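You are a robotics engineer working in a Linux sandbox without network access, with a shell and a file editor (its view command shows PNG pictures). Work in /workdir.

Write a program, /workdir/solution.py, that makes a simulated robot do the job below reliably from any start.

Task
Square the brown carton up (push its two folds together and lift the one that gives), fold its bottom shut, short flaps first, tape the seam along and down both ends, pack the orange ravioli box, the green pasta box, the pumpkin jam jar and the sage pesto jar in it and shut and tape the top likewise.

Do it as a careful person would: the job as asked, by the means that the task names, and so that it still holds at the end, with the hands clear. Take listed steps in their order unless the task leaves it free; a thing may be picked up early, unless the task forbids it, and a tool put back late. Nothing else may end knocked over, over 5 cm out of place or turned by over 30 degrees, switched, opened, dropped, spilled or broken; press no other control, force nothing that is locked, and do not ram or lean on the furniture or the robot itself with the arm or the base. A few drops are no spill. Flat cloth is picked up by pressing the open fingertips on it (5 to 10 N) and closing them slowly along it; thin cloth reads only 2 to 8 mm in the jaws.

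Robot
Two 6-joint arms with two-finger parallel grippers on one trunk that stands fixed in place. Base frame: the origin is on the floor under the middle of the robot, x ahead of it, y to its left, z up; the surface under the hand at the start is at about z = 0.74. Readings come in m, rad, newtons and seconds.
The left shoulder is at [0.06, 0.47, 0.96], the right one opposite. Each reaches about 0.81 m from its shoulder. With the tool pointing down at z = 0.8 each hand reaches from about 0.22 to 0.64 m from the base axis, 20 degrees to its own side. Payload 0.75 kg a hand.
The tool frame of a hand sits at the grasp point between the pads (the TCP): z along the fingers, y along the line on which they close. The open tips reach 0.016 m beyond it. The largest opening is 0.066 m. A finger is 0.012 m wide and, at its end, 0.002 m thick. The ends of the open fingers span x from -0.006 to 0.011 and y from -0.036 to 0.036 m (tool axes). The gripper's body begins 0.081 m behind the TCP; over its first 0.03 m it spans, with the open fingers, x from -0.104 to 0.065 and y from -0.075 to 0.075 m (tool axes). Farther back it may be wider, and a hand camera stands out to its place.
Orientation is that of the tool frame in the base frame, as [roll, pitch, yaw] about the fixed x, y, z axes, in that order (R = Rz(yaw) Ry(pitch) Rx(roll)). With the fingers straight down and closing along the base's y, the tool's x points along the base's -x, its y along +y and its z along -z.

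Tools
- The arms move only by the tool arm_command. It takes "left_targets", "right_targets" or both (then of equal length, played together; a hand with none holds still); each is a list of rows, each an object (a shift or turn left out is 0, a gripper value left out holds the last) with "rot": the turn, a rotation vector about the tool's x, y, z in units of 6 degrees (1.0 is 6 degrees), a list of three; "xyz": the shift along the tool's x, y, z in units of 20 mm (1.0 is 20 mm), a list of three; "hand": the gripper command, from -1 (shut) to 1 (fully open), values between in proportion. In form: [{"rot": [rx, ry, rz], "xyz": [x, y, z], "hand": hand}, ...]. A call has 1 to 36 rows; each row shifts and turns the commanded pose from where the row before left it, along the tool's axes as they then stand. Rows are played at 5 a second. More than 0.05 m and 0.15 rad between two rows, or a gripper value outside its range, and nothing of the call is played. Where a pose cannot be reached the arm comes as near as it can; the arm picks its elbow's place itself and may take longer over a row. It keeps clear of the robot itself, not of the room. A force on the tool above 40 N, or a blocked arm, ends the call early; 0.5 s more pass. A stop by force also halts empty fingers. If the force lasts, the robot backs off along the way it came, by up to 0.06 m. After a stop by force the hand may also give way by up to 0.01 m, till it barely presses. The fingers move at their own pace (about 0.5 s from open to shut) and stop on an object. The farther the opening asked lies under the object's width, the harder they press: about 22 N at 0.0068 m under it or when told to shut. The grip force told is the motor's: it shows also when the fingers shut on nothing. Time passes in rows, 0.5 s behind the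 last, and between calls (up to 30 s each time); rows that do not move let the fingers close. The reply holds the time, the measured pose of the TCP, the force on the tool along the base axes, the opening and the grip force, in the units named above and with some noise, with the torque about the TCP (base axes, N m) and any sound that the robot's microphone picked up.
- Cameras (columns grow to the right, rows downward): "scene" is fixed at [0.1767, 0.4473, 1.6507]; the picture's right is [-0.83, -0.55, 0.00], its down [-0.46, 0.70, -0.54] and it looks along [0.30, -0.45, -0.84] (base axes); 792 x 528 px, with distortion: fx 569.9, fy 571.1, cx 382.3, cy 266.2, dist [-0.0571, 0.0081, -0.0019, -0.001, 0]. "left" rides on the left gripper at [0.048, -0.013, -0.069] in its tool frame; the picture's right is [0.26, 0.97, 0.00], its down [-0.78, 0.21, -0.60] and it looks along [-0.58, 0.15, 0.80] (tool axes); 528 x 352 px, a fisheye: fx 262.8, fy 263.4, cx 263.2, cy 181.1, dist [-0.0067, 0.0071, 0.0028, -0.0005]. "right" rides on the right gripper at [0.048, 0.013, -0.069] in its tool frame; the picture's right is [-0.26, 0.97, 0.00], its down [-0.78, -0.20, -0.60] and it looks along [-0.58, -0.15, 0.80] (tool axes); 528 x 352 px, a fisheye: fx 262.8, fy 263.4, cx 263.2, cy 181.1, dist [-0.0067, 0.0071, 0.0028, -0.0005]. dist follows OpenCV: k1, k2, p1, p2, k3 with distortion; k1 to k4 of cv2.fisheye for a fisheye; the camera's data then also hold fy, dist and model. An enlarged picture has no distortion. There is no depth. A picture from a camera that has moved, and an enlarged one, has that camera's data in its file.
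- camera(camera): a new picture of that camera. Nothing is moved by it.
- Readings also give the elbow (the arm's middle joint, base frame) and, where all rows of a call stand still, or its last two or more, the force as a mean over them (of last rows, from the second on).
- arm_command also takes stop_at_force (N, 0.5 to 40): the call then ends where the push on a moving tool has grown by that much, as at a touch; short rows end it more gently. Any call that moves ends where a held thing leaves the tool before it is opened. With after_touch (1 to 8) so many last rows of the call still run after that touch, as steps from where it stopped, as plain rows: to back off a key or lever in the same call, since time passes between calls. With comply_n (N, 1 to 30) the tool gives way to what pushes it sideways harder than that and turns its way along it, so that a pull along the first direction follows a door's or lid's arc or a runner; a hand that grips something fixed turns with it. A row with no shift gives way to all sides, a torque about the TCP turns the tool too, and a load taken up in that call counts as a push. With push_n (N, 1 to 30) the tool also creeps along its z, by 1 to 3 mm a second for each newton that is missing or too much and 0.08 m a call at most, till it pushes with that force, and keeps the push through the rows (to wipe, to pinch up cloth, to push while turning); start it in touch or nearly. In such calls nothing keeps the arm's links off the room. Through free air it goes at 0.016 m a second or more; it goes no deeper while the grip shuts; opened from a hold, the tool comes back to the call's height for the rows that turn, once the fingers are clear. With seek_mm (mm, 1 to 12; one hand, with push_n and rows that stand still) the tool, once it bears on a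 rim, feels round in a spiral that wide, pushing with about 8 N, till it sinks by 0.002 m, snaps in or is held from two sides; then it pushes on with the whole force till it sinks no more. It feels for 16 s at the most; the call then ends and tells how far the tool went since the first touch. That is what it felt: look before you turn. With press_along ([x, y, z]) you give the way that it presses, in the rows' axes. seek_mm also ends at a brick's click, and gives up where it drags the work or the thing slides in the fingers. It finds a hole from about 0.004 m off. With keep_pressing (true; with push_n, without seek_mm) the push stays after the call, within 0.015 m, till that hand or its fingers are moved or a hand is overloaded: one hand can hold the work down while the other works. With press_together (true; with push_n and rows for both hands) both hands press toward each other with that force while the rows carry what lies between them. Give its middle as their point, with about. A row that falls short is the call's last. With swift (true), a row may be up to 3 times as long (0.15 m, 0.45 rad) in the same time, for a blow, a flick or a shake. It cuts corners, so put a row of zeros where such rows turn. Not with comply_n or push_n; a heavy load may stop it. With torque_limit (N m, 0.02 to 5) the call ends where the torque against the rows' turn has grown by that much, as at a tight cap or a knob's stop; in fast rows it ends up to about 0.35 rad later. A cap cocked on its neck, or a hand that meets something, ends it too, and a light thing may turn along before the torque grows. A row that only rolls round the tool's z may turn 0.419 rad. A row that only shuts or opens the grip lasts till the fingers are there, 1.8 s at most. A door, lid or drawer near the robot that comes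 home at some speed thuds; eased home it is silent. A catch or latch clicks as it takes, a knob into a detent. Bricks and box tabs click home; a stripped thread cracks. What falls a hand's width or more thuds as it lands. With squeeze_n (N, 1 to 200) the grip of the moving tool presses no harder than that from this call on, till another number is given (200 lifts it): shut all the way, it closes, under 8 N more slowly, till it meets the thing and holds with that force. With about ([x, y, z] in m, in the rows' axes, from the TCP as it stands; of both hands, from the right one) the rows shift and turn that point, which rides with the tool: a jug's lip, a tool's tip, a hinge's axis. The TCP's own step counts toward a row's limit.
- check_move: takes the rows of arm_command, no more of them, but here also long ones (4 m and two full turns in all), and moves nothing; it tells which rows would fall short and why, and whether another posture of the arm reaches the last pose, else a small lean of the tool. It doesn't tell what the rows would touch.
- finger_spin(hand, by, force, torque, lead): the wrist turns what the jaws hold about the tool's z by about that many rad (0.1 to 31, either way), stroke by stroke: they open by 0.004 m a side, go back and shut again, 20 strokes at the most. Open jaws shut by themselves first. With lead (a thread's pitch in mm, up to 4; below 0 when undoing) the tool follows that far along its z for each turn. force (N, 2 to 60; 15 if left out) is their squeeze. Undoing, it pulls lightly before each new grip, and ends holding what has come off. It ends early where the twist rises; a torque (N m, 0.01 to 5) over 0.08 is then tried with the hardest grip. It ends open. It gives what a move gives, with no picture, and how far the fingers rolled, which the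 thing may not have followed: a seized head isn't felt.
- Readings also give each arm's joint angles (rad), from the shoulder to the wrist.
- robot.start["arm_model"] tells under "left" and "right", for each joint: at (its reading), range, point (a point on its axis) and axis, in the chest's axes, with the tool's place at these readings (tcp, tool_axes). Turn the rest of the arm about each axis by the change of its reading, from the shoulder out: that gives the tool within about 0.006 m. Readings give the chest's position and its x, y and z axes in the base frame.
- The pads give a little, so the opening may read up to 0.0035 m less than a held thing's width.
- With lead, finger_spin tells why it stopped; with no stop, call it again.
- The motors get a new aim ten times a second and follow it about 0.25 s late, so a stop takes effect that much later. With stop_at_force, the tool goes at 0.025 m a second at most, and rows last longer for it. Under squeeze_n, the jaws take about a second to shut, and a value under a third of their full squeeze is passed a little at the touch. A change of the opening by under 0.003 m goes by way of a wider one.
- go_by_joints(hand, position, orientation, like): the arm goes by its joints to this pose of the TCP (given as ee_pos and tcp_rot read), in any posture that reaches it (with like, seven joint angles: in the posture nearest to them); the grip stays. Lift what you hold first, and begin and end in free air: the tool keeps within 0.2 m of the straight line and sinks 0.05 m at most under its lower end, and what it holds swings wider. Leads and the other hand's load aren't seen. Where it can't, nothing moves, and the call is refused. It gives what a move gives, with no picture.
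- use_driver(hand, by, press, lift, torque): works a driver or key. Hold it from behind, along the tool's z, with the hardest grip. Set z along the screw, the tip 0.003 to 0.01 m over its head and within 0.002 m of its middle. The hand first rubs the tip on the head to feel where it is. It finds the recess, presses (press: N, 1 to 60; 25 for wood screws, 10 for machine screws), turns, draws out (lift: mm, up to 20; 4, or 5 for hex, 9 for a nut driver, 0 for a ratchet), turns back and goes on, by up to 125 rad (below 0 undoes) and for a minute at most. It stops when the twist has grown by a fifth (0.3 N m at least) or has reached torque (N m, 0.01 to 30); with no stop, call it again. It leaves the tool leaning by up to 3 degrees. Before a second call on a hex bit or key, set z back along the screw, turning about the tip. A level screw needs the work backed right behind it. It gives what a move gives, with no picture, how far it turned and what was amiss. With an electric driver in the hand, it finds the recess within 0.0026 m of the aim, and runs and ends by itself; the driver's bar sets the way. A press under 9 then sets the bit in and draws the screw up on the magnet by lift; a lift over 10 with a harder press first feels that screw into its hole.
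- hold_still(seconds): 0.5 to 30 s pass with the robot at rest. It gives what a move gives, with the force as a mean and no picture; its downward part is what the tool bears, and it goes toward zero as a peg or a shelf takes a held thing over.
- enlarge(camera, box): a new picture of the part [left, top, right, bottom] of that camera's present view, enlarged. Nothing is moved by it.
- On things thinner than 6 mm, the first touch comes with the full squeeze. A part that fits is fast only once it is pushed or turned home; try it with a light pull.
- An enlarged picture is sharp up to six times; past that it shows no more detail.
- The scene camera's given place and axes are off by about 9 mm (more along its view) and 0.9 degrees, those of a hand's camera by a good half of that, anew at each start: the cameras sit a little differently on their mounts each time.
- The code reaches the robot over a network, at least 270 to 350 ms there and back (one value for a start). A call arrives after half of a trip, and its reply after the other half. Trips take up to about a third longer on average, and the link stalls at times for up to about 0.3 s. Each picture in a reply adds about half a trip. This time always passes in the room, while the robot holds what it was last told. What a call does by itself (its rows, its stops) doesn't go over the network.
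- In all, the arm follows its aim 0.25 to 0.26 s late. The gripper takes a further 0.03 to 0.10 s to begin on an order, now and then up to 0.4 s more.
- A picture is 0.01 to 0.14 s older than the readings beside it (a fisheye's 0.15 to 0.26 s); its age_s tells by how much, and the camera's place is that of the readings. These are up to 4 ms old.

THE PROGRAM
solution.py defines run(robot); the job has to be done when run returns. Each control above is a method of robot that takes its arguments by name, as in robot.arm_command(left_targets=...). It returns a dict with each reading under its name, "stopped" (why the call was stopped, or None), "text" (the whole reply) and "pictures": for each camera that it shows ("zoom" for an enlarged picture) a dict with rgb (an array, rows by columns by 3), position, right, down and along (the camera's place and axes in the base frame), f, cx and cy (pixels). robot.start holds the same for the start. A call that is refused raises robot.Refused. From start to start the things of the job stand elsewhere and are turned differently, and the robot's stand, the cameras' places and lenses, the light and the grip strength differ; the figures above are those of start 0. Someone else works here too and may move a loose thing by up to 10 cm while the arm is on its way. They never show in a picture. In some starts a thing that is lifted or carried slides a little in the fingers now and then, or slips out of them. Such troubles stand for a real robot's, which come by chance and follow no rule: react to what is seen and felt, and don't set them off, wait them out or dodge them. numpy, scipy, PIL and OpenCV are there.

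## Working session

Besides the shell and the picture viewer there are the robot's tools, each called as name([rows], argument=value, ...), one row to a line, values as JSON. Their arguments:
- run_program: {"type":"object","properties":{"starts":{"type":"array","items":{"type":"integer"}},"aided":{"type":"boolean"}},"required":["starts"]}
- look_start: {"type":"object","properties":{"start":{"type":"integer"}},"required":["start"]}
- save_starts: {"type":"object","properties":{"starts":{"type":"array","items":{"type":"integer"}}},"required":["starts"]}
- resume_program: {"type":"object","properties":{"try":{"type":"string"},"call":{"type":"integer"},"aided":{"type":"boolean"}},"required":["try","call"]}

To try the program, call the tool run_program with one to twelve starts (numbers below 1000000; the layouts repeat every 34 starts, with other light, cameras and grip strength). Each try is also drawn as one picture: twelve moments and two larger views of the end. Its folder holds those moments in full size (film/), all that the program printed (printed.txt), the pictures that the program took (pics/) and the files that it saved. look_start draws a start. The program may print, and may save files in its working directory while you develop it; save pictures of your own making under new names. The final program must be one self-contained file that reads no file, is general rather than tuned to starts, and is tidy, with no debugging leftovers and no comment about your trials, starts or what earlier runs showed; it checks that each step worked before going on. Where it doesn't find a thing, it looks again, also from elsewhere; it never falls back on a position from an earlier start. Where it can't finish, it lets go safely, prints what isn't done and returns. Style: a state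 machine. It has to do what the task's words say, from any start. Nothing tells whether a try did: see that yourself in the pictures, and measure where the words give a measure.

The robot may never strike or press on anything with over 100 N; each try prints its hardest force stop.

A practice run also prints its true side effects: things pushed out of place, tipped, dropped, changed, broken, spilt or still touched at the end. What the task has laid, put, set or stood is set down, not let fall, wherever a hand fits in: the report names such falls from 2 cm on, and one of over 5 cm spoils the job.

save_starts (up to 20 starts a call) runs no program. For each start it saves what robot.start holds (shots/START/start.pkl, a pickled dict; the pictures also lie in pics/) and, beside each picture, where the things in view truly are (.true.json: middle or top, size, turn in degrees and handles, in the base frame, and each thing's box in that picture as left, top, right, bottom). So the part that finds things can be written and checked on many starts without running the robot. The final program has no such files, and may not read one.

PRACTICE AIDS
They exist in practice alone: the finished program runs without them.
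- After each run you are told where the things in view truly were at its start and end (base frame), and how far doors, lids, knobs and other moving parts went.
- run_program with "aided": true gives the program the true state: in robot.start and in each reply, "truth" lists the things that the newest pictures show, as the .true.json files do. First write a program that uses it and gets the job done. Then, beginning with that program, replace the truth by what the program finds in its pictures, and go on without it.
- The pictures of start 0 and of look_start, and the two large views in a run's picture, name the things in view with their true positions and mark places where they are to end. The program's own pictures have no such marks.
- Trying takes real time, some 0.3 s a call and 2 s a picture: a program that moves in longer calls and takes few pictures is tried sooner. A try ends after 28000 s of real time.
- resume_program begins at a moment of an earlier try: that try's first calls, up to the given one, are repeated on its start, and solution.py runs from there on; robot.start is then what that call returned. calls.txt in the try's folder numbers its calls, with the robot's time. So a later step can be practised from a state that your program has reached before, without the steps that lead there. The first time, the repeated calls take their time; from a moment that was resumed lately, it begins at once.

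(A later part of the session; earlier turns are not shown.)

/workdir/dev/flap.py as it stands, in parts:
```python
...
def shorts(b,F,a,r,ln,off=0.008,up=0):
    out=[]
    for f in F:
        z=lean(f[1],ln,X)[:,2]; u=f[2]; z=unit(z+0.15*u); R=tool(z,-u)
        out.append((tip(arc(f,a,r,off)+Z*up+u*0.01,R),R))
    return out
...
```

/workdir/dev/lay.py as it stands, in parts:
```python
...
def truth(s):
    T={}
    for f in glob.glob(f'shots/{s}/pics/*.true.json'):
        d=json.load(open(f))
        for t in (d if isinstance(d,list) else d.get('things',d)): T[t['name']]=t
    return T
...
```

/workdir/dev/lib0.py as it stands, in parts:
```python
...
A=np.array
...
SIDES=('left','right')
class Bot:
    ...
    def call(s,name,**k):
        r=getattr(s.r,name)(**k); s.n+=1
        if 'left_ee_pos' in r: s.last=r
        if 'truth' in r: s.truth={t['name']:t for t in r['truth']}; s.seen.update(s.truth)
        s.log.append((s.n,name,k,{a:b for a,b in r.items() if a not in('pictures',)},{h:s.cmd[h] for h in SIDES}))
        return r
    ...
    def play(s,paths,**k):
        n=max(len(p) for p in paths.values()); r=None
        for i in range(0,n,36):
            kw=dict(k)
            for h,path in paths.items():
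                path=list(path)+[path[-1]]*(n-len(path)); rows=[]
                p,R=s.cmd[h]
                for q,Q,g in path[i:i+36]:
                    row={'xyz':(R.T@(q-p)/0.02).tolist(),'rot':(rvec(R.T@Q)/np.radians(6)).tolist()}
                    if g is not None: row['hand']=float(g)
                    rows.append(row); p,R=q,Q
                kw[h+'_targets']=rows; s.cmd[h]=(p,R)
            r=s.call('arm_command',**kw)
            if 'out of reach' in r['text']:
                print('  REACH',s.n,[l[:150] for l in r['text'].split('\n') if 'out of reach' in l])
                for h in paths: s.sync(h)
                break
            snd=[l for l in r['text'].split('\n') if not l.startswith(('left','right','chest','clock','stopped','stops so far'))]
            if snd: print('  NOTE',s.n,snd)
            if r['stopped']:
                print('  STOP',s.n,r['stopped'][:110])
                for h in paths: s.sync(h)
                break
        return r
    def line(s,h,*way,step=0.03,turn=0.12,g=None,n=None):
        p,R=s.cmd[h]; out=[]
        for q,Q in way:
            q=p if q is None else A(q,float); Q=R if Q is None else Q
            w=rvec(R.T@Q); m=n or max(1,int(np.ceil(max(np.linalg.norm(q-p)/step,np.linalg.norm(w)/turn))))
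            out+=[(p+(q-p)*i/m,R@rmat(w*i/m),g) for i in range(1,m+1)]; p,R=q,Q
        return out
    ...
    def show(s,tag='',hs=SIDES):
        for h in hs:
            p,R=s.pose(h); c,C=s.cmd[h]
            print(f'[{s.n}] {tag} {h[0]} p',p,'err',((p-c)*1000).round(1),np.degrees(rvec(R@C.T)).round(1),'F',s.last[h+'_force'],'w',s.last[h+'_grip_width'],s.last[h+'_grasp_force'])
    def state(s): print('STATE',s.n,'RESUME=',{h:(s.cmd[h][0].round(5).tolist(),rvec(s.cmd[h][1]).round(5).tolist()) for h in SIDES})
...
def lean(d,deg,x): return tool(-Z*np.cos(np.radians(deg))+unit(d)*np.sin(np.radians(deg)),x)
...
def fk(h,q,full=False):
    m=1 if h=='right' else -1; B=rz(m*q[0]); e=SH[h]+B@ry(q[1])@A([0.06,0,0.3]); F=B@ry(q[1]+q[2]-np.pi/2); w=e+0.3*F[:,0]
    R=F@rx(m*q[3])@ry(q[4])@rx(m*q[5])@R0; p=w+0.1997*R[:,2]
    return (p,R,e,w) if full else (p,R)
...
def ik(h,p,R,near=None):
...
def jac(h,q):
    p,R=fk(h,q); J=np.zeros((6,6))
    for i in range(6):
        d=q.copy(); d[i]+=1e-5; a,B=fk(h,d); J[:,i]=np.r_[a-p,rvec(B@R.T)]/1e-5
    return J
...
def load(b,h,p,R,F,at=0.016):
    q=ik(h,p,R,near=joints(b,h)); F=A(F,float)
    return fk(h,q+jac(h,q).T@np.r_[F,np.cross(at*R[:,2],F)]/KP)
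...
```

```bash
cd /workdir; cat dev/fake.py dev/lay.py dev/mont.py dev/ortho.py dev/reachgun.py; cat shots/14/pics/*scene*.true.json | head -c 3500
```

```text
# dry run of solution.py against a kinematic stand-in: fake.py RUN CALL | fake.py START
import sys,glob,pickle,runpy,os,json,numpy as np
sys.path.insert(0,'/workdir/dev'); import lib0 as L
from scipy.spatial.transform import Rotation as Rot
class Fake:
    class Refused(Exception): pass
    def __init__(s,a):
        if len(a)==2:
            run=sorted(glob.glob(f'/workdir/runs/{a[0]}*'))[-1]; log=[e for e in pickle.load(open(run+'/log.pkl','rb')) if e[0]<=int(a[1])]; st=int(run.split('start')[-1])
        else: log=[]; st=int(a[0])
        s.start=pickle.load(open(f'/workdir/shots/{st%34}/start.pkl','rb')); s.pics=dict(s.start['pictures']); s.T={}
        for f in glob.glob(f'/workdir/shots/{st%34}/pics/*.true.json'): s.T.update({t['name']:t for t in json.load(open(f))['things']})
        for e in log: s.start.update(e[3]); s.T.update({t['name']:t for t in e[3].get('truth',[])})
        s.start['truth']=list(s.T.values()); s.r=dict(s.start); s.clock=0; s.n=0
        s.P={h:(np.array(s.r[h+'_ee_pos']),Rot.from_euler('xyz',s.r[h+'_tcp_rot']).as_matrix()) for h in L.SIDES}
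        if log and not log[-1][3].get('stopped'): s.P=dict(log[-1][4])
        s.q={h:np.array(s.r[h+'_joint angles'])[[0,1,3,4,5,6]] for h in L.SIDES}
    def reply(s,dt=0.4,**k):
        s.clock+=dt; r=dict(s.r,text='',stopped=None,clock=s.clock,pictures={}); r.update(k)
        for h in L.SIDES:
            r[h+'_ee_pos']=s.P[h][0].tolist(); r[h+'_tcp_rot']=Rot.from_matrix(s.P[h][1]).as_euler('xyz').tolist(); q=s.q[h].tolist(); r[h+'_joint angles']=q[:2]+[0]+q[2:]
        return r
    def arm_command(s,**k):
        s.n+=1
        for h in L.SIDES:
            said=False; rows=k.get(h+'_targets',[])
            for i,row in enumerate(rows):
                d=np.array(row['xyz'])*0.02; w=np.radians(6)*np.array(row['rot']); p,R=s.P[h]
                if np.linalg.norm(d)>0.05 or np.linalg.norm(w)>0.15: print('FAKE step too long',s.n,h,i,d,w)
                s.P[h]=(p+R@d,R@L.rmat(w)); q=L.ik(h,*s.P[h],near=s.q[h]); bad=q is None or L.margin(q)<0.02 or L.reach(h,*s.P[h])>0.595 or np.abs(q-s.q[h]).max()>0.6
                if bad and not said: print('FAKE',s.n,h,'row',i,'reach',round(L.reach(h,*s.P[h]),3),s.q[h].round(2),q if q is None else q.round(2)); said=True
                if q is not None: s.q[h]=q
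        return s.reply(0.85+0.2*max(len(k.get(h+'_targets',[])) for h in L.SIDES))
    def camera(s,camera): return s.reply(pictures={camera:s.pics[camera]})
    def enlarge(s,camera,box): return s.reply(pictures={'zoom':s.pics[camera]})
    def hold_still(s,seconds): return s.reply(seconds)
if __name__=='__main__':
    os.chdir('/workdir/tmp'); F=Fake(sys.argv[1:]); runpy.run_path('/workdir/solution.py')['run'](F); print('FAKE done',round(F.clock),'s')
import sys,json,glob,pickle; sys.path.insert(0,'dev')
from lib0 import *
def truth(s):
    T={}
    for f in glob.glob(f'shots/{s}/pics/*.true.json'):
        d=json.load(open(f))
        for t in (d if isinstance(d,list) else d.get('things',d)): T[t['name']]=t
    return T
if __name__=='__main__':
    tiles=[]
    for s in range(34):
        st=pickle.load(open(f'shots/{s}/start.pkl','rb')); c=st['pictures']['scene']; T=truth(s); k=200
        xs=0.95-np.arange(190)/k; ys=0.6-np.arange(270)/k; P=np.stack(np.broadcast_arrays(xs[:,None],ys[None],0.74),-1).reshape(-1,3)
        uv=project(c,P).reshape(190,270,2).astype('f4'); im=cv2.remap(c['rgb'],uv[...,0],uv[...,1],1)
        px=lambda p:(int((0.6-p[1])*k),int((0.95-p[0])*k))
        for n,t in T.items():
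            if 'size' in t and 'centre' in t:
                R=rot(Z,t['yaw']); a,b=t['size'][:2]; cc=A(t['centre'])
                if n=='brown carton': cc=cc+R[:,0]*0.075; a,b=0.37,0.255
                cv2.polylines(im,[A([px(cc+R@[i*a/2,j*b/2,0]) for i,j in((1,1),(1,-1),(-1,-1),(-1,1))])],1,(0,255,255) if 'carton' in n else (255,0,255))
        cv2.circle(im,px([0.35,0]),3,(255,0,0),-1); cv2.circle(im,px(SH['left']),int(.65*k),(0,255,0)); cv2.putText(im,str(s),(2,14),0,.5,(255,255,0),2); tiles.append(im)
    tiles+=[tiles[0]*0]*2
    cv2.imwrite('tmp/a.png',np.vstack([np.hstack(tiles[i:i+6]) for i in range(0,36,6)])[:,:,::-1])
import sys,glob
from PIL import Image,ImageDraw
# mont.py run cols width patterns...
run=sorted(glob.glob(f'/workdir/runs/{sys.argv[1]}*'))[-1] if sys.argv[1]!='.' else sorted(glob.glob('/workdir/runs/*'))[-1]
cols=int(sys.argv[2]); w=int(sys.argv[3]); fs=[]
for p in sys.argv[4:]: fs+=sorted(glob.glob(f'{run}/pics/{p}*.png') or glob.glob(f'{run}/{p}*.png'))
h=w*2//3; W=Image.new('RGB',(cols*w,h*((len(fs)+cols-1)//cols)))
for j,f in enumerate(fs):
    im=Image.open(f).convert('RGB'); k=min(w/im.width,h/im.height); im=im.resize((int(im.width*k),int(im.height*k)),Image.LANCZOS)
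    ImageDraw.Draw(im).text((2,2),f.split('/')[-1][:-4],fill=(0,255,0),font_size=14); W.paste(im,((j%cols)*w,(j//cols)*h))
W.save('/workdir/tmp/a.png'); print(run,len(fs))
import sys,json; sys.path.insert(0,'/workdir/dev')
from lib0 import *
def load(f):
    c=json.load(open(f.replace('.png','.json'))); c['rgb']=cv2.imread(f)[:,:,::-1]; return c
def ortho(c,o,ex,ey,w,h,res):
    i,j=np.meshgrid(np.arange(-w/2,w/2,res),np.arange(h/2,-h/2,-res))
    P=A(o)+i[...,None]*ex+j[...,None]*ey; uv=project(c,P.reshape(-1,3)).reshape(*i.shape,2).astype(np.float32)
    return cv2.remap(np.ascontiguousarray(c['rgb']),uv[...,0],uv[...,1],cv2.INTER_CUBIC)
def grid(im,res,step=0.02):
    h,w=im.shape[:2]; s=step/res
    for a in range(-30,31):
        for b in range(-30,31):
            cv2.circle(im,(int(w/2+a*s),int(h/2+b*s)),2 if a and b else 3,(0,0,255) if a and b else (0,200,0),-1)
    return im
exec(open('/workdir/dev/lib0.py').read()+open('/workdir/dev/flap.py').read()+open('/workdir/dev/gun.py').read())
def rg(c,t,s,dz,ha): return reach('right',*gunpose(c+t*s+Z*dz,t,-ha))
for top in(0.92,0.845):
 for cx in(0.36,0.43):
  for psi in(30,45,60,75,90):
    o=''
    for cy in(-0.10,-0.14,-0.18,-0.22):
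        t=rot(Z,psi)@Y; u=np.cross(t,Z); c=A([cx,cy,top])
        start=max(rg(c,t,-0.15,-0.055,-10),rg(c,t,-0.1255,0.035,0)); far=max(rg(c,t,0.135,0.0,35),rg(c,t,0.135,-0.02,48),rg(c,t,0.15,-0.06,48))
        d=rot(Z,max(0,min(45,100-psi)))@u; R=lean(-d,50,d); side=reach('left',tip(c+u*0.055+t*0.04+Z*0.03,R),R)
        R=lean(-t,35,t); strad=reach('left',tip(c+t*0.07+Z*0.05,R),R)
        o+=f' | {cy} '+' '.join(f'{x:.2f}'[1:]+('*' if x>0.58 else ' ') for x in(start,far,side,strad))
    print(top,cx,psi,o)
{"time_s": 0.0, "things": [{"name": "brown carton", "centre": [0.369, -0.03, 0.742], "size": [0.22, 0.101, 0.004], "yaw": -72.0, "tilt": 0, "foot_top_z": [0.74, 0.743]}, {"name": "orange ravioli box", "centre": [0.518, 0.282, 0.768], "size": [0.11, 0.052, 0.04], "yaw": -83.0, "tilt": 0, "foot_top_z": [0.748, 0.788], "box": [369, 225, 410, 258]}, {"name": "brown carton inside", "top": [0.327, -0.044, 0.818], "size": [0.208, 0.138], "yaw": -72.0}, {"name": "green pasta box", "centre": [0.424, 0.271, 0.768], "size": [0.11, 0.052, 0.04], "yaw": -83.0, "tilt": 0, "foot_top_z": [0.748, 0.788], "box": [346, 239, 387, 274]}, {"name": "pumpkin jam jar", "centre": [0.314, 0.306, 0.772], "size": [0.05, 0.05, 0.048], "yaw": -83.0, "tilt": 0, "foot_top_z": [0.748, 0.796], "box": [319, 252, 338, 277]}, {"name": "sage pesto jar", "centre": [0.325, 0.211, 0.772], "size": [0.05, 0.05, 0.048], "yaw": -83.0, "tilt": 0, "foot_top_z": [0.748, 0.796], "box": [343, 267, 363, 292]}, {"name": "gift board", "centre": [0.414, 0.27, 0.744], "size": [0.2, 0.3, 0.008], "yaw": -83.0, "tilt": 0, "foot_top_z": [0.74, 0.748], "box": [301, 228, 426, 307]}, {"name": "brown carton left wall", "centre": [0.358, 0.004, 0.748], "moves": "turns", "axis": [-0.95, -0.32, 0.0], "pivot": [0.382, -0.067, 0.749], "now":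 2.0, "shut_open": [90.0, 0.0], "box": [380, 301, 449, 341]}, {"name": "brown carton left bottom flap", "centre": [0.278, -0.023, 0.748], "handles": [[0.257, -0.055, 0.749]], "moves": "turns", "axis": [0.31, -0.95, 0.03], "pivot": [0.314, -0.011, 0.748], "now": 0.0, "shut_open": [90.0, 0.0], "box": [369, 322, 431, 361]}, {"name": "brown carton front bottom flap", "centre": [0.285, -0.058, 0.742], "handles": [[0.246, -0.033, 0.742]], "moves": "turns", "axis": [-0.32, 0.95, 0.0], "pivot": [0.321, -0.046, 0.742], "now": 0.0, "shut_open": [90.0, 0.0], "box": [384, 343, 443, 375]}, {"name": "brown carton left top flap", "centre": [0.439, 0.031, 0.748], "handles": [[0.467, 0.04, 0.748]], "moves": "turns", "axis": [-0.31, 0.95, -0.03], "pivot": [0.403, 0.018, 0.748], "now": 0.0, "shut_open": [90.0, 0.0], "box": [399, 285, 455, 318]}, {"name": "brown carton front top flap", "centre": [0.454, -0.002, 0.742], "handles": [[0.482, 0.008, 0.742]], "moves": "turns", "axis": [0.32, -0.95, 0.0], "pivot": [0.417, -0.014, 0.742], "now": 0.0, "shut_open": [90.0, 0.0]}, {"name": "brown carton back wall", "centre": [0.417, -0.172, 0.751], "moves": "turns", "axis": [-0.95, -0.32, 0.0], "pivot": [0.451, -0.276, 0.749], "now": 178.0, "shut_open": [90.0, 0.0], "box": [431, 317, 533, 376]}, {"name": "brown carton back bottom flap", "centre": [0.332, -0.2, 0.751], "handles": [[0.315, -0.243, 0.751]], "moves": "turns", "axis": [0.32, -0.95, 0.0], "pivot": [0.369, -0.188, 0.751], "now": 0.0, "shut_open": [90.0, 0.0], "box": [417, 342, 515, 397]}, {"name": "brown carton back top flap", "centre": [0.501, -0.144, 0.751], "handles": [[0.529, -0.134, 0.751]], "moves": "turns", "axis": [-0.32, 0.95, 0.0], "pivot": [0.465, -0.156, 0.751], "now": 0.0, "shut_open": [90.0, 0.0], "box": [452, 306, 542, 348]},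 {"name": "brown carton right bottom flap", "centre": [0.347, -0.232, 0.744], "handles": [[0.311, -0.219, 0.744]], "moves": "turns", "axis": [-0.31, 0.95, -0.03], "pivot": [0.383, -0.22, 0.744], "now": -0.0, "shut_open": [90.0, 0.0], "box": [445, 373, 515, 397]}]}
```

View /workdir/start0/pics/000_scene.png

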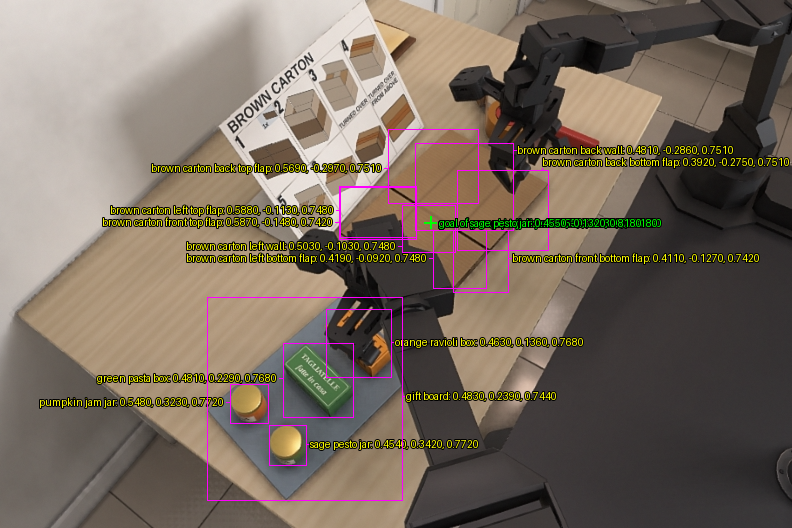

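```bash
cd /workdir; python3 dev/lay.py; python3 - <<'E'
import sys; sys.path.insert(0,'dev')
from lay import *
for s in range(34):
    T=truth(s); g=lambda k:T.get(k)
    f=lambda k:('%.2f,%.2f,%4d'%(*g(k)['centre'][:2],g(k)['yaw'])) if g(k) else '-'
    print(s,f('brown carton'),'| B',f('gift board'),'| G',f('red tape gun'),'|',[ (k[:4],f(k)) for k in T if 'leaf' in k or 'sheet' in k])
E
```

```text
0 0.50,-0.14, -97 | B 0.48,0.24, 169 | G - | []
1 0.34,-0.16, -75 | B 0.46,0.09, -94 | G - | [('cart', '0.68,-0.27,-105')]
2 0.47,-0.11, -90 | B 0.51,0.20,-179 | G - | []
3 0.40,-0.06,-106 | B 0.45,0.28, 131 | G - | []
4 0.47,-0.13,-105 | B - | G - | []
5 0.34,-0.12,-107 | B 0.35,0.25,   3 | G - | []
6 0.40,-0.12,-104 | B 0.45,0.21, 132 | G - | []
7 0.42,-0.06, -90 | B 0.47,0.24,  76 | G - | []
8 0.48,-0.15, -93 | B 0.58,0.18,-165 | G - | []
9 0.43,-0.07,-103 | B 0.48,0.23, -73 | G - | []
10 0.32,-0.17,-104 | B 0.39,0.14, 154 | G - | []
11 0.42,-0.16, -90 | B 0.54,0.16,  95 | G - | []
12 - | B 0.40,0.22,  80 | G - | []
13 0.41,-0.05, -82 | B 0.45,0.27, -36 | G - | []
14 0.37,-0.03, -72 | B 0.41,0.27, -83 | G - | []
15 0.46,-0.02, -71 | B 0.40,0.29, -17 | G - | []
16 - | B 0.49,0.21,  -3 | G - | []
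17 - | B 0.57,0.20,-104 | G - | []
18 0.46,-0.06, -76 | B 0.58,0.24, -75 | G - | []
19 - | B 0.50,0.10,-165 | G - | []
20 0.39,-0.14, -73 | B 0.48,0.15,-111 | G - | []
21 0.38,-0.14, -84 | B 0.44,0.19, 166 | G - | []
22 0.44,-0.16, -95 | B 0.38,0.20,  -6 | G - | []
23 0.33,-0.26, -72 | B 0.42,0.13,  77 | G - | [('cart', '0.70,-0.28,-108')]
24 0.45,-0.13, -60 | B 0.54,0.13, 100 | G - | []
25 0.40,-0.10,-102 | B 0.42,0.19, 176 | G - | []
26 0.34,-0.14, -83 | B 0.46,0.14, -82 | G - | []
27 0.40,-0.11, -95 | B 0.56,0.15,  97 | G - | []
28 0.40,-0.13, -86 | B 0.37,0.17,-177 | G - | []
29 0.43,-0.13, -68 | B - | G - | []
30 0.46,-0.10,-124 | B 0.41,0.21,  70 | G - | []
31 0.33,-0.17, -87 | B 0.46,0.18,-166 | G - | [('cart', '0.71,-0.20, -92')]
32 0.46,-0.16,-109 | B 0.43,0.15,-177 | G - | []
33 0.42,-0.15,-102 | B 0.48,0.17, -48 | G 0.42,-0.49,  12 | []
```

View /workdir/tmp/a.png

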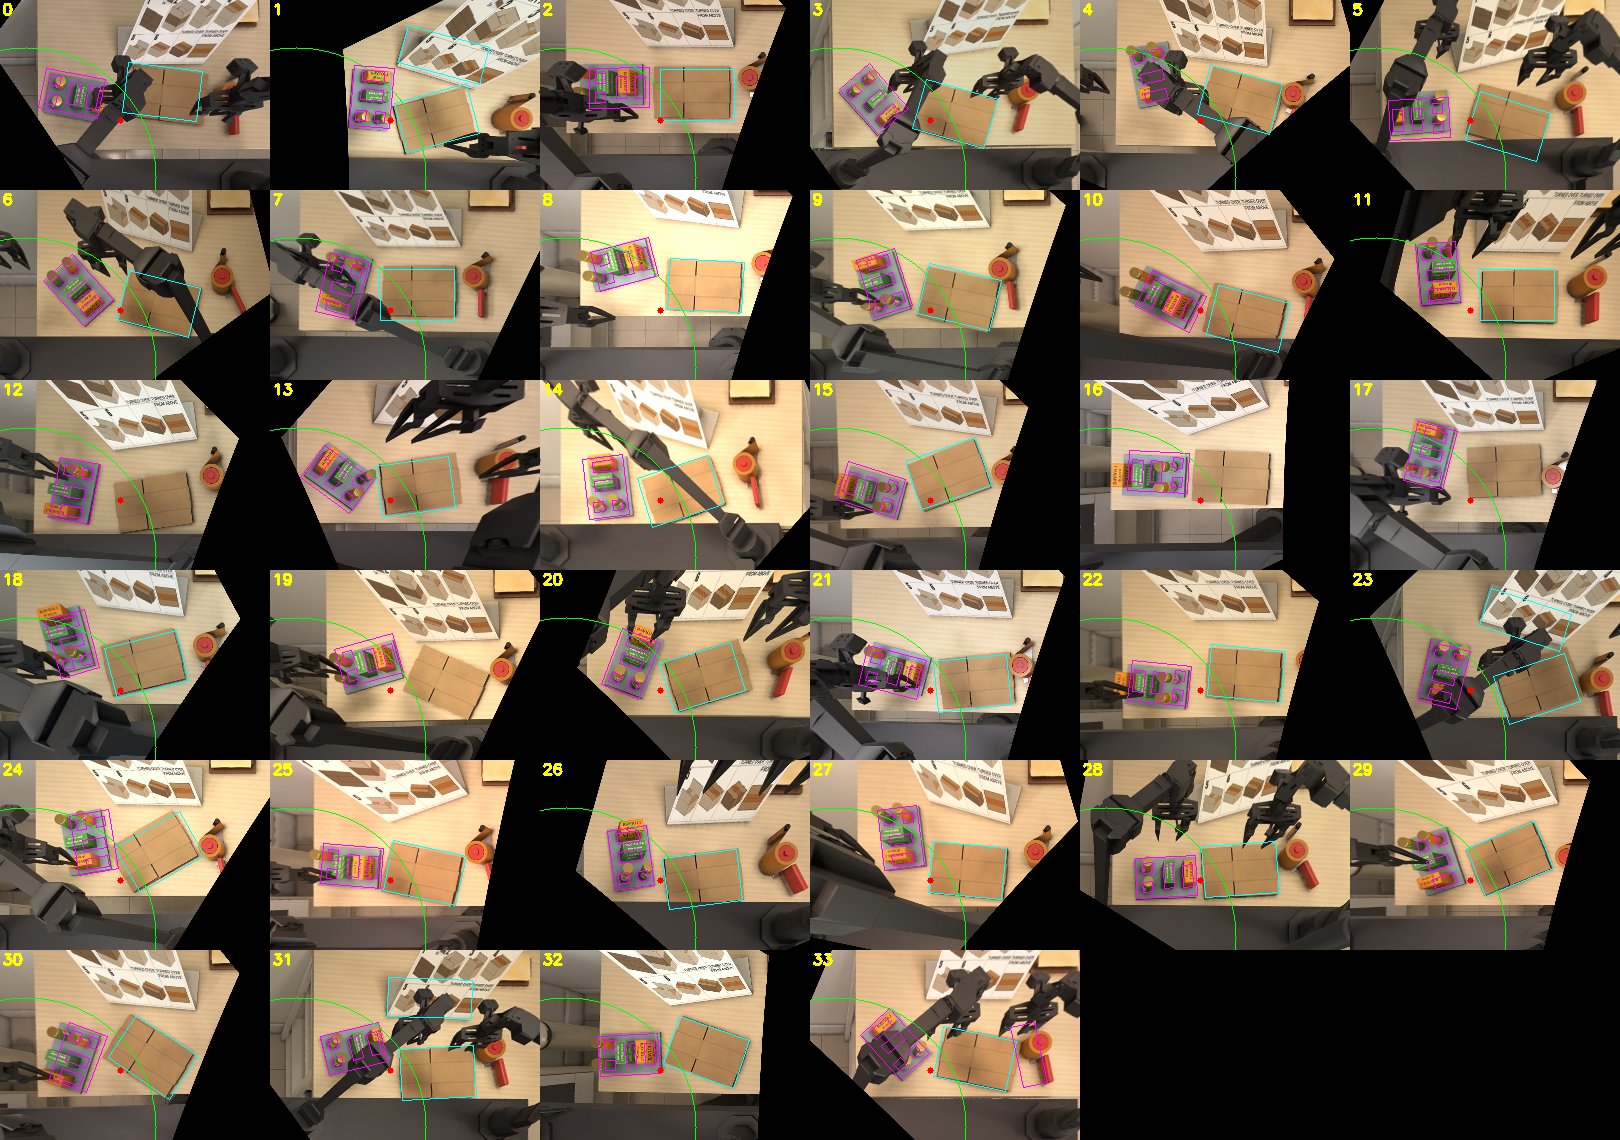

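```bash
cd /workdir
python3 - <<'E'
import sys,glob,pickle; sys.path.insert(0,'dev')
from lib0 import *
for run in sorted(glob.glob('runs/02[1-9]*')+glob.glob('runs/03*')+glob.glob('runs/009*')+glob.glob('runs/018*')):
    try: log=pickle.load(open(run+'/log.pkl','rb'))
    except Exception as e: continue
    for h in SIDES:
        D=[]; prev=None
        for n,name,k,r,cmd in log:
            if h+'_joint angles' not in r: continue
            q=A(r[h+'_joint angles'])[[0,1,3,4,5,6]]; qc=ik(h,*cmd[h],near=q)
            if name=='arm_command' and prev is not None and qc is not None and not r['stopped'] and h+'_targets' in k: D.append((qc-q,q-prev))
            prev=q
        if len(D)<5: continue
        E=A([d[0] for d in D]); M=A([d[1] for d in D]); o=''
        for j in range(6):
            a=E[M[:,j]>0.02,j]; b=E[M[:,j]<-0.02,j]
            o+=' | %4s %4s'%tuple('%d'%(np.median(x)*1000) if len(x) else '-' for x in(a,b))
        print(run[5:],h[0],len(D),o)
E
```

```text
009_start11 r 17  |  627  346 |  256  137 | -266  -12 | 1114 1168 |  287   -6 |  -32    3
018_start14 l 75  |    0   -7 |   17  -19 |   12  -15 |   14   -4 |    9   -4 |   12  -18
018_start14 r 75  |    8   -3 |   14  -30 |    5    0 |    3   -3 |    0  -11 |   11    0
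021_start14 l 9  |    -   -6 |   14  -13 |    4    - |   24  -12 |    7  -17 |    -   -6
021_start14 r 13  |    2   -6 |    0  -39 |   16   -1 |  -20   34 |    4   -3 |    6    2
022_start14 l 11  |    -   -5 |   13  -25 |    2    - |   12  -31 |    5  -16 |   23    4
022_start14 r 14  |    8   -3 |    9  -40 |   16  -10 |  -16   14 |    9   -1 |    9    2
023_start14 l 15  |   12    0 |    9  -25 |    8  -15 |   14    8 |   13   -6 |    3   -6
023_start14 r 15  |   12    1 |   19  -19 |    3   -4 |  -17    5 |    5   -1 |   15    6
025_start14 l 7  |    8    4 |    9  -21 |   10  -10 |   12   11 |   13   -3 |    8   -8
025_start14 r 7  |    7    2 |   12  -13 |    2  -11 |   -4  -12 |   -6  -12 |    3   -1
026_start14 l 10  |    4   -1 |   15  -30 |   12   -6 |   20   15 |   -2   -6 |   -2  -16
026_start14 r 10  |   11    3 |   33  -13 |   16   -9 |  -17  -15 |   -2   -9 |   16    6
028_start14 l 13  |    0   -1 |    4  -36 |   17   -2 |   11    2 |   -3  -13 |    3    1
028_start14 r 13  |    0    3 |   25  -14 |    9  -12 |  -13  -12 |    6   -6 |    6    3
029_start14 l 8  |   33    0 |    9    9 |   -3  -11 |   21    - |    -    1 |    -  -10
029_start14 r 8  |   -2    6 |   54 -476 |  125 -172 |   -3  -34 |   45 -554 |  269   -4
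030_start14 l 11  |   -9  -28 |   25    3 |   12    3 |   42   24 |   -3   -8 |   -2  -16
030_start14 r 9  |    3    0 |   38    4 |   13    0 |   21    1 |    3   -8 |    0   -1
031_start14 l 10  |    7    - |    -   13 |   22    - |   41   26 |    -   -4 |  -15  -39
031_start14 r 11  |  -13  -15 |   46    3 |   10  -12 |   49   42 |  -14  -24 |   -7  -35
033_start14 r 14  |   13    7 |   46    1 |   11   -8 |    2    8 |    3  -14 |   45    1
035_start14 r 5  |   -8    9 |   43   -4 |   11    0 |    0   24 |  -13  -16 |   -8  -26
```

```bash
cd /workdir; for r in runs/027*; do echo == $r; head -c 1100 $r/printed.txt | cut -c1-170; done; echo; cat runs/023*/printed.txt | cut -c1-200; python3 - <<'E'
import sys; sys.path.insert(0,'dev')
from lay import *
for s in (1,23,31,33):
    for k,t in truth(s).items():
        if not k.startswith('brown') and 'box' not in k and 'jar' not in k: print(s,t)
print([pickle.load(open(f'shots/{s}/start.pkl','rb'))['chest position'] for s in range(0,34,5)])
print([np.round(pickle.load(open(f'shots/{s}/start.pkl','rb'))['pictures']['scene']['position'],2).tolist() for s in range(34)])
E
```

```text
== runs/027_start0
hold 28.57308840751648 30.7
sleep 58.73515033721924 61.5
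== runs/027_start1
hold 29.327183485031128 30.7
sleep 63.093904972076416 61.5
== runs/027_start11
hold 28.63892936706543 30.7
sleep 56.677327156066895 61.5
== runs/027_start14
hold 31.953656673431396 30.8
sleep 61.72433304786682 61.7
== runs/027_start2
hold 28.326945066452026 30.7
sleep 58.20050883293152 61.5
== runs/027_start33
hold 27.3842990398407 30.7
sleep 57.93871068954468 61.6

d0 374 2.2 [-15.6, 34.4, 8.4] [2.3, -25.2, -0.6]
 h 9 len 374 th 6.3 [-17.8, 34.4, 4.7] [16.2, -21.1, -5.1]
 h 27 len 372 th 14.0 [-14.0, 31.5, 2.7] [13.0, -19.6, -3.9]
12 50 th 40.6 d [-99 327 -91] [0.382, -0.021, 0.742] 0 -74.0 [ 0.9  0.6  1.8  0.3  0.4 -0.6]
14 80 th 68.1 d [-91 279 -94] [0.379, -0.012, 0.757] 8 -74.0 [ 0.8  0.5  2.1  1.6  0.3 -1.9]
16 100 th 91.2 d [-77 232 -85] [0.377, -0.009, 0.77] 15 -74.0 [ 0.8  0.5  2.2  2.3  0.5 -2.7]
18 120 th 116.3 d [-59 184 -51] [0.376, -0.009, 0.789] 25 -73.0 [ 0.7  0.4  2.3  2.5  0.8 -2.9]
20 140 th 135.0 d [-47 143 -27] [0.374, -0.008, 0.794] 29 -73.0 [ 0.7  0.5  2.3  2.5  1.1 -3. ]
22 115 th 108.7 d [-63 197 -72] [0.372, -0.008, 0.774] 17 -73.0 [ 0.7  0.5  2.3  2.4  0.7 -2.9]
24 90 th 78.8 d [-83 256 -90] [0.371, -0.007, 0.759] 9 -72.0 [ 0.8  0.5  2.2  2.   0.4 -2.4]
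63.2
free 63.2
1 {'name': 'gift board', 'centre': [0.464, 0.09, 0.744], 'size': [0.2, 0.3, 0.008], 'yaw': -94.0, 'tilt': 0, 'foot_top_z': [0.74, 0.748], 'box': [178, 69, 323, 231]}
1 {'name': 'carton leaflet', 'centre': [0.676, -0.268, 0.873], 'size': [0.42, 0.193, 0.265], 'yaw': -105.0, 'tilt': 0, 'foot_top_z': [0.74, 1.005], 'box': [-31, 138, 183, 358]}
23 {'name': 'gift board', 'centre': [0.42, 0.129, 0.744], 'size': [0.2, 0.3, 0.008], 'yaw': 77.0, 'tilt': 0, 'foot_top_z': [0.74, 0.748], 'box': [178, -28, 424, 208]}
23 {'name': 'carton leaflet', 'centre': [0.701, -0.276, 0.873], 'size': [0.42, 0.193, 0.265], 'yaw': -108.0, 'tilt': 0, 'foot_top_z': [0.74, 1.005], 'box': [-17, 101, 174, 388]}
31 {'name': 'gift board', 'centre': [0.455, 0.18, 0.744], 'size': [0.2, 0.3, 0.008], 'yaw': -166.0, 'tilt': 0, 'foot_top_z': [0.74, 0.748], 'box': [161, 82, 370, 192]}
31 {'name': 'carton leaflet', 'centre': [0.709, -0.199, 0.873], 'size': [0.42, 0.193, 0.265], 'yaw': -92.0, 'tilt': 0, 'foot_top_z': [0.74, 1.005], 'box': [-37, 136, 173, 359]}
33 {'name': 'gift board', 'centre': [0.479, 0.175, 0.744], 'size': [0.2, 0.3, 0.008], 'yaw': -48.0, 'tilt': 0, 'foot_top_z': [0.74, 0.748], 'box': [167, 43, 338, 227]}
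33 {'name': 'red tape gun', 'centre': [0.424, -0.495, 0.769], 'size': [0.307, 0.125, 0.058], 'yaw': 12.0, 'tilt': 0, 'foot_top_z': [0.74, 0.798], 'handles': [[0.335, -0.531, 0.769]], 'box': [-35, 23, 16, 132]}
[[-0.0, 0.0, 0.96], [0.0, 0.0001, 0.9602], [-0.0001, 0.0002, 0.9598], [0.0002, -0.0001, 0.9599], [0.0001, -0.0001, 0.9599], [0.0002, 0.0001, 0.9599], [0.0, -0.0002, 0.96]]
[[0.18, 0.45, 1.65], [0.3, 0.59, 1.38], [0.28, -0.66, 1.48], [-0.25, 0.95, 2.13], [0.09, -0.45, 1.61], [-0.24, 0.52, 1.87], [-0.3, -0.52, 1.78], [-0.05, -1.08, 2.0], [0.31, -0.73, 1.43], [0.17, -0.94, 1.65], [0.07, -0.8, 1.38], [-0.11, 0.43, 1.37], [0.14, -0.74, 1.4], [0.14, 0.72, 1.37], [-0.54, -0.93, 1.92], [0.24, -0.61, 1.45], [0.49, -0.75, 1.38], [0.32, -0.57, 1.55], [0.11, -0.57, 1.44], [0.02, -1.06, 1.65], [-0.08, 0.34, 1.46], [0.28, -0.69, 1.49], [0.28, -0.79, 1.4], [0.02, 0.64, 1.76], [0.09, -0.92, 1.72], [0.28, -1.07, 1.61], [-0.21, 0.4, 1.37], [0.06, -0.63, 1.37], [-0.38, 0.42, 1.76], [0.28, -0.83, 1.35], [0.24, -0.68, 1.43], [-0.3, 0.85, 2.09], [0.43, -0.81, 1.42], [-0.18, 0.52, 1.79]]
```

```bash
cd /workdir; mkdir -p src; cat > src/a_base.py <<'E'
"""Erect a flat carton, tape its bottom, pack four goods into it and tape its top.

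The file has four parts: geometry, the arms, the eyes, and the job's state machine.
Lengths are in metres and forces in newtons; joint angles are in radians, all others in degrees.
"""
import cv2
import numpy as np
from scipy.optimize import least_squares
from scipy.spatial.transform import Rotation

# ------------------------------------------------------------------------------------ geometry

X, Y, Z = np.eye(3)
NONE = np.zeros(3)
TABLE = 0.74

LENGTH, WIDTH, HEIGHT, FLAP, CARD = 0.22, 0.15, 0.101, 0.075, 0.0035
LYING = TABLE + WIDTH / 2 + CARD            # height of the carton's middle: on a long wall,
ON_FLAPS = TABLE + FLAP + HEIGHT / 2        # on its open top flaps,
UPRIGHT = TABLE + CARD + HEIGHT / 2         # on its shut bottom


class Trouble(Exception):
    """A step did not work."""


def sin(degrees):
    return np.sin(np.radians(degrees))


def cos(degrees):
    return np.cos(np.radians(degrees))


def norm(vector):
    return np.linalg.norm(vector, axis=-1)


def unit(vector):
    return np.asarray(vector, float) / norm(vector)


def level(vector):
    return np.array([vector[0], vector[1], 0.0])


def at_height(point, z):
    return np.array([point[0], point[1], z])


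def heading(vector):
    return np.degrees(np.arctan2(vector[1], vector[0]))


def wrap(angle, period=360):
    return (angle + period / 2) % period - period / 2


def mix(a, b, s):
    return a + (b - a) * s


def ramp(s, begin, end):
    """0 up to begin, 1 from end on, linear between."""
    return float(np.clip((s - begin) / (end - begin), 0, 1))


def rotation(vector):
    return cv2.Rodrigues(np.asarray(vector, float))[0]


def turn(axis, degrees):
    return rotation(unit(axis) * np.radians(degrees))


def turn_between(a, b):
    """Rotation vector, in the axes a, that takes them to the axes b."""
    return Rotation.from_matrix(a.T @ b).as_rotvec()


def tool_axes(along, camera_side):
    along = unit(along)
    x = unit(camera_side - along * (along @ camera_side))
    return np.column_stack([x, np.cross(along, x), along])


def leaning(side, degrees):
    """Tool axes with the wrist leant from upright toward side, the camera under it."""
    return tool_axes(-Z * cos(degrees) - side * sin(degrees), side * cos(degrees) - Z * sin(degrees))


class Place:
    """Middle and heading of a thing: u is its level axis at that heading, v the one to its left."""

    def __init__(self, middle, yaw):
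        self.middle = np.array(middle, float)
        self.yaw = float(yaw)
        self.axes = turn(Z, yaw)
        self.u, self.v = self.axes[:, 0], self.axes[:, 1]

    def point(self, u=0.0, v=0.0, up=0.0):
        return self.middle + self.axes @ [u, v, up]

    def local(self, point):
        return (point - self.middle) @ self.axes

    def toward(self, other, s):
        return Place(mix(self.middle, other.middle, s), mix(self.yaw, other.yaw, s))

    def near(self, other, distance, degrees):
        return norm(level(self.middle - other.middle)) < distance and abs(self.yaw - other.yaw) < degrees


# ---------------------------------------------------------------------------------------- arms

TIP = np.array([0, 0, 0.016])               # the fingertips, in the tool's axes
WRIST = 0.1997                              # from the wrist to the TCP
FOREARM = 0.3
UPPER_ARM = np.array([0.06, 0, 0.3])
LOW = np.array([-3.054, -1.815, 0.035, -3.054, -1.8326, -3.054])
HIGH = np.array([3.054, 1.2217, 3.107, 3.054, 2.199, 3.054])
STIFFNESS = np.array([170, 265, 227, 75, 37, 15.0])                 # N m for each radian of lag
FRICTION = np.array([0.003, 0.015, 0.008, 0.003, 0.005, 0.005])     # lag of a moving joint
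FLANGE = turn(Y, -90) @ np.diag([-1.0, 1, -1])
FAST, EASY, SLOW = 0.04, 0.018, 0.007       # paces: the way made in one row


class Aim:
    """Where a hand's working point is to be, how the tool is turned, and the force to put out."""

    def __init__(self, point, axes, force=NONE):
        self.point, self.axes, self.force = np.array(point, float), axes, np.array(force, float)

    def moved(self, shift, force=NONE):
        return Aim(self.point + shift, self.axes, force)

    def toward(self, other, s):
        axes = self.axes @ rotation(turn_between(self.axes, other.axes) * s)
        return Aim(mix(self.point, other.point, s), axes, mix(self.force, other.force, s))


class Arm:
    """One arm: its kinematics, its readings, and what it was last told."""

    def __init__(self, name):
        self.name = name
        self.side = 1 if name == "left" else -1
        self.shoulder = np.array([0.06, 0.47 * self.side, 0.96])
        self.work = TIP                     # the point that aims refer to, in the tool's axes
        self.sag = np.zeros(6)              # lag of the joints that is not friction
        self.drag = np.zeros(6)             # the way each joint last moved, -1 to 1

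    def read(self, reply):
        self.tcp = np.array(reply[self.name + "_ee_pos"])
        self.axes = Rotation.from_euler("xyz", reply[self.name + "_tcp_rot"]).as_matrix()
        self.joints = np.delete(reply[self.name + "_joint angles"], 2)
        self.force = np.array(reply[self.name + "_force"])
        self.opening = reply[self.name + "_grip_width"]

    @property
    def point(self):
        return self.tcp + self.axes @ self.work

    def restart(self):
        """Take the measured pose as the commanded one, as the robot does after a stop."""
        self.sent = (self.tcp, self.axes)
        self.planned = self.joints
        self.aim = Aim(self.point, self.axes)

    def work_at(self, point):
        self.aim = self.aim.moved(self.aim.axes @ (point - self.work), self.aim.force)
        self.work = point

    def chain(self, q):
        """TCP, tool axes, elbow, wrist and the six joint axes at the joint angles q."""
        base = rotation(-self.side * q[0] * Z)
        elbow = self.shoulder + base @ rotation(q[1] * Y) @ UPPER_ARM
        fore = base @ rotation((q[1] + q[2] - np.pi / 2) * Y)
        wrist = elbow + FOREARM * fore[:, 0]
        rolled = fore @ rotation(-self.side * q[3] * X)
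        axes = rolled @ rotation(q[4] * Y) @ rotation(-self.side * q[5] * X) @ FLANGE
        hinges = [-self.side * Z, base[:, 1], base[:, 1], -self.side * fore[:, 0], rolled[:, 1],
                  -self.side * axes[:, 2]]
        return wrist + WRIST * axes[:, 2], axes, elbow, wrist, hinges

    def aim_at(self, q):
        tcp, axes = self.chain(q)[:2]
        return Aim(tcp + axes @ self.work, axes)

    def to_wrist(self, aim):
        return aim.point - aim.axes @ (self.work + WRIST * Z) - self.shoulder

    def stretch(self, aim):
        """Distance of the wrist from the shoulder."""
        return norm(self.to_wrist(aim))

    def postures(self, aim):
        """The joint angles for an aim, with the wrist bent either way."""
        wrist = self.to_wrist(aim)
        upper = norm(UPPER_ARM)
        span = min(norm(wrist), upper + FOREARM - 0.006)
        azimuth = np.arctan2(wrist[1], wrist[0])
        rise = np.arctan2(wrist[2], norm(wrist[:2]))
        up = rise + np.arccos((upper ** 2 + span ** 2 - FOREARM ** 2) / (2 * upper * span))
        shoulder = np.pi / 2 - up - np.arctan2(UPPER_ARM[0], UPPER_ARM[2])
        pitch = np.arctan2(upper * np.sin(up) - span * np.sin(rise), span * np.cos(rise) - upper * np.cos(up))
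        hand = (rotation(azimuth * Z) @ rotation(pitch * Y)).T @ aim.axes @ FLANGE.T
        twist, roll = np.arctan2(hand[1, 0], -hand[2, 0]), np.arctan2(hand[0, 1], hand[0, 2])
        bend = np.arccos(np.clip(hand[0, 0], -1, 1))
        return [np.array([-self.side * azimuth, shoulder, pitch - shoulder + np.pi / 2,
                          -self.side * wrap(twist + flip, 2 * np.pi), sign * bend,
                          -self.side * wrap(roll + flip, 2 * np.pi)]) for flip, sign in ((0, 1), (np.pi, -1))]

    def solve(self, aim, near):
        both = [near + wrap(q - near, 2 * np.pi) for q in self.postures(aim)]
        return min(both, key=lambda q: np.abs(q - near).sum())

    def track(self, aims, q):
        """Joint angles along a row of aims, beginning near q."""
        path = []
        for aim in aims:
            q = self.solve(aim, q)
            path.append(q)
        return np.array(path)

    def entry(self, aims):
        """The posture at the first aim from which the others can be followed inside the joints' ranges."""
        def room(q):
            path = self.track(aims, q)
            return min((path - LOW).min(), (HIGH - path).min(), 0.15) + 0.01 * (q[4] > 0)
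        return max(self.postures(aims[0]), key=room)

    def row(self, q, force):
        """The next row toward the joint angles q, led by the arm's lag and by the force wanted."""
        self.drag = np.clip(self.drag + (q - self.planned) / 0.004, -1, 1)
        self.planned = q
        tcp, axes, elbow, wrist, hinges = self.chain(q)
        levers = tcp + axes @ self.work - np.array([self.shoulder, self.shoulder, elbow, wrist, wrist, wrist])
        torque = np.cross(hinges, levers) @ force
        led = q + self.sag + FRICTION * self.drag + torque / STIFFNESS
        tcp, axes = self.chain(np.clip(led, LOW + 0.01, HIGH - 0.01))[:2]
        shift, spin = self.sent[1].T @ (tcp - self.sent[0]), turn_between(self.sent[1], axes)
        share = 1 / max(1, norm(shift) / 0.049, norm(spin) / 0.148)
        self.sent = (self.sent[0] + self.sent[1] @ shift * share, self.sent[1] @ rotation(spin * share))
        return {"xyz": (shift * share / 0.02).tolist(), "rot": (np.degrees(spin * share) / 6).tolist()}

    def learn(self, gain):
        """Add what the arm fell short of its plan to the lead."""
        self.sag = np.clip(self.sag + gain * (self.solve(Aim(self.point, self.axes), self.planned) - self.planned) * -1,
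                           -0.09, 0.09)


class Rig:
    """Both arms, moved along paths. Where a pair is taken it is (left, right), None for a hand at rest."""

    def __init__(self, robot):
        self.robot = robot
        self.arms = self.left, self.right = Arm("left"), Arm("right")
        self.sounds = ""
        for arm in self.arms:
            arm.read(robot.start)
            arm.restart()

    def call(self, control, **arguments):
        reply = getattr(self.robot, control)(**arguments)
        if "left_ee_pos" in reply:
            for arm in self.arms:
                arm.read(reply)
        self.sounds += "".join(line for line in reply["text"].splitlines() if line.startswith("heard"))
        return reply

    def wait(self, seconds):
        parts = int(np.ceil(seconds / 30))
        for _ in range(parts):
            self.call("hold_still", seconds=max(0.5, seconds / parts))

    def play(self, paths, openings=(None, None), learn=0.0, **options):
        """Play rows of (joint angles, force) for the arms in paths; False if the robot stopped early."""
        for first in range(0, max(map(len, paths.values())), 36):
            targets = {}
            for arm, path in paths.items():
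                rows = targets[arm.name + "_targets"] = [arm.row(*step) for step in path[first:first + 36]]
                opening = openings[self.arms.index(arm)]
                if opening is not None:
                    rows[0]["hand"] = float(np.clip(opening / 0.033 - 1, -1, 1))
            reply = self.call("arm_command", **targets, **options)
            if reply["stopped"] or "out of reach" in reply["text"]:
                for arm in paths:
                    arm.restart()
                return False
        for arm, path in paths.items():
            arm.aim = arm.aim_at(arm.planned).moved(NONE, path[-1][1])
            arm.learn(learn)
        return True

    @staticmethod
    def timing(path, pace):
        """The values of s at which to take rows from path(s), a pair of aims for s from 0 to 1."""
        marks = np.linspace(0, 1, 25)
        pairs = [path(s) for s in marks]
        costs = [max(max(norm(b.point - a.point) + norm(b.force - a.force) * 0.0012,
                         norm(turn_between(a.axes, b.axes)) * max(0.2, pace / 0.13))
                     for a, b in zip(*two) if a) for two in zip(pairs, pairs[1:])]
        spent = np.concatenate([[0], np.cumsum(costs) + 1e-9 * marks[1:]])
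        return np.interp(np.linspace(0, spent[-1], max(2, int(np.ceil(spent[-1] / pace))) + 1)[1:], spent, marks)

    def follow(self, path, pace=EASY, **options):
        """Move along path(s), a pair of aims for s from 0 to 1."""
        pairs = [path(s) for s in self.timing(path, pace)]
        paths = {arm: list(zip(arm.track(aims, arm.planned), [aim.force for aim in aims]))
                 for arm, aims in zip(self.arms, zip(*pairs)) if aims[0]}
        return self.play(paths, **options)

    def insist(self, path, parts, pace=EASY, learn=0.7, **options):
        """Follow a path in parts, leading the arms further after each by what a load held them back."""
        return all(self.follow(lambda s: path((part + s) / parts), pace, learn=learn, **options)
                   for part in range(parts))

    def go(self, *pairs, pace=EASY, **options):
        """Move in straight lines through pairs of aims."""
        stops = [[arm.aim if aim else None for arm, aim in zip(self.arms, pairs[0])], *pairs]

        def path(s):
            leg = min(int(s * len(pairs)), len(pairs) - 1)
            return [a and a.toward(b, s * len(pairs) - leg) for a, b in zip(stops[leg], stops[leg + 1])]
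        return self.follow(path, pace, **options)

    def reach(self, *pairs, within=0.003, **options):
        """Move through free air, and make up for what is missing at the end."""
        done = self.go(*pairs, learn=1.0, **options)
        for _ in range(2):
            if done and any(aim and norm(arm.point - aim.point) > within for arm, aim in zip(self.arms, pairs[-1])):
                done = self.go(pairs[-1], learn=0.7)
        return done

    def swing(self, postures, **options):
        """Move through free air by the joints, to a pair of postures."""
        for arm, q in zip(self.arms, postures):
            if q is not None and q[4] * arm.planned[4] < 0:
                self.flip_wrist(arm, q)
        ends = {arm: (arm.planned, q) for arm, q in zip(self.arms, postures) if q is not None}
        marks = self.timing(lambda s: [arm.aim_at(mix(*two, s)) for arm, two in ends.items()], FAST)
        return self.play({arm: [(mix(*two, s), NONE) for s in marks] for arm, two in ends.items()},
                         learn=1.0, **options)

    def flip_wrist(self, arm, q):
        tcp, axes = arm.chain(q)[:2]
        self.call("go_by_joints", hand=arm.name, position=tcp.tolist(), like=np.insert(q, 2, 0).tolist(),
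                  orientation=Rotation.from_matrix(axes).as_euler("xyz").tolist())
        arm.restart()
        arm.sent = (tcp, axes)

    def enter(self, pairs, **options):
        """Swing to the first of some pairs of aims, in postures from which the others can be followed."""
        return self.swing([arm.entry(aims) if aims[0] else None for arm, aims in zip(self.arms, zip(*pairs))],
                          **options)

    def grip(self, arm, opening, rows=4, **options):
        return self.play({arm: [(arm.planned, arm.aim.force)] * rows}, (opening, opening), **options)

    def rise(self, z, arms=None, **options):
        """Lift the hands straight up till their working points are no lower than z."""
        pair = [arm.aim.moved(Z * (z - arm.aim.point[2])) if arm in (arms or self.arms) and arm.aim.point[2] < z - 0.005
                else None for arm in self.arms]
        return not any(pair) or self.go(pair, pace=FAST, learn=1.0, **options)
E
python3 - <<'E'
import sys; sys.path.insert(0,'/workdir/dev'); import lib0 as L, numpy as np
exec(open('/workdir/src/a_base.py').read())
for n in('left','right'):
    a=Arm(n); q=np.array([.5,.3,1.4,.7,1.1,-.9]); p,R=L.fk(n,q); c=a.chain(q); print(np.abs(p-c[0]).max(),np.abs(R-c[1]).max(),a.postures(a.aim_at(q))[0])
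    lev=c[0]-np.array([a.shoulder,a.shoulder,c[2],c[3],c[3],c[3]]); print(np.abs(np.cross(c[4],lev).T-L.jac(n,q)[:3]).max())
print(leaning(Y,19)-L.lean(-Y,19,Y))
E
grep -h "go_by_joints" runs/*/calls.txt | head -3; cat runs/025*/calls.txt | head -3 | cut -c1-200
```

```text
5.551115123125783e-17 3.3306690738754696e-16 [ 0.5  0.3  1.4  0.7  1.1 -0.9]
2.2631340788337173e-06
5.551115123125783e-17 3.3306690738754696e-16 [ 0.5  0.3  1.4  0.7  1.1 -0.9]
2.2631340788337173e-06
[[0. 0. 0.]
 [0. 0. 0.]
 [0. 0. 0.]]
1 4.0 s arm_command
2 5.4 s arm_command
3 6.6 s arm_command
```

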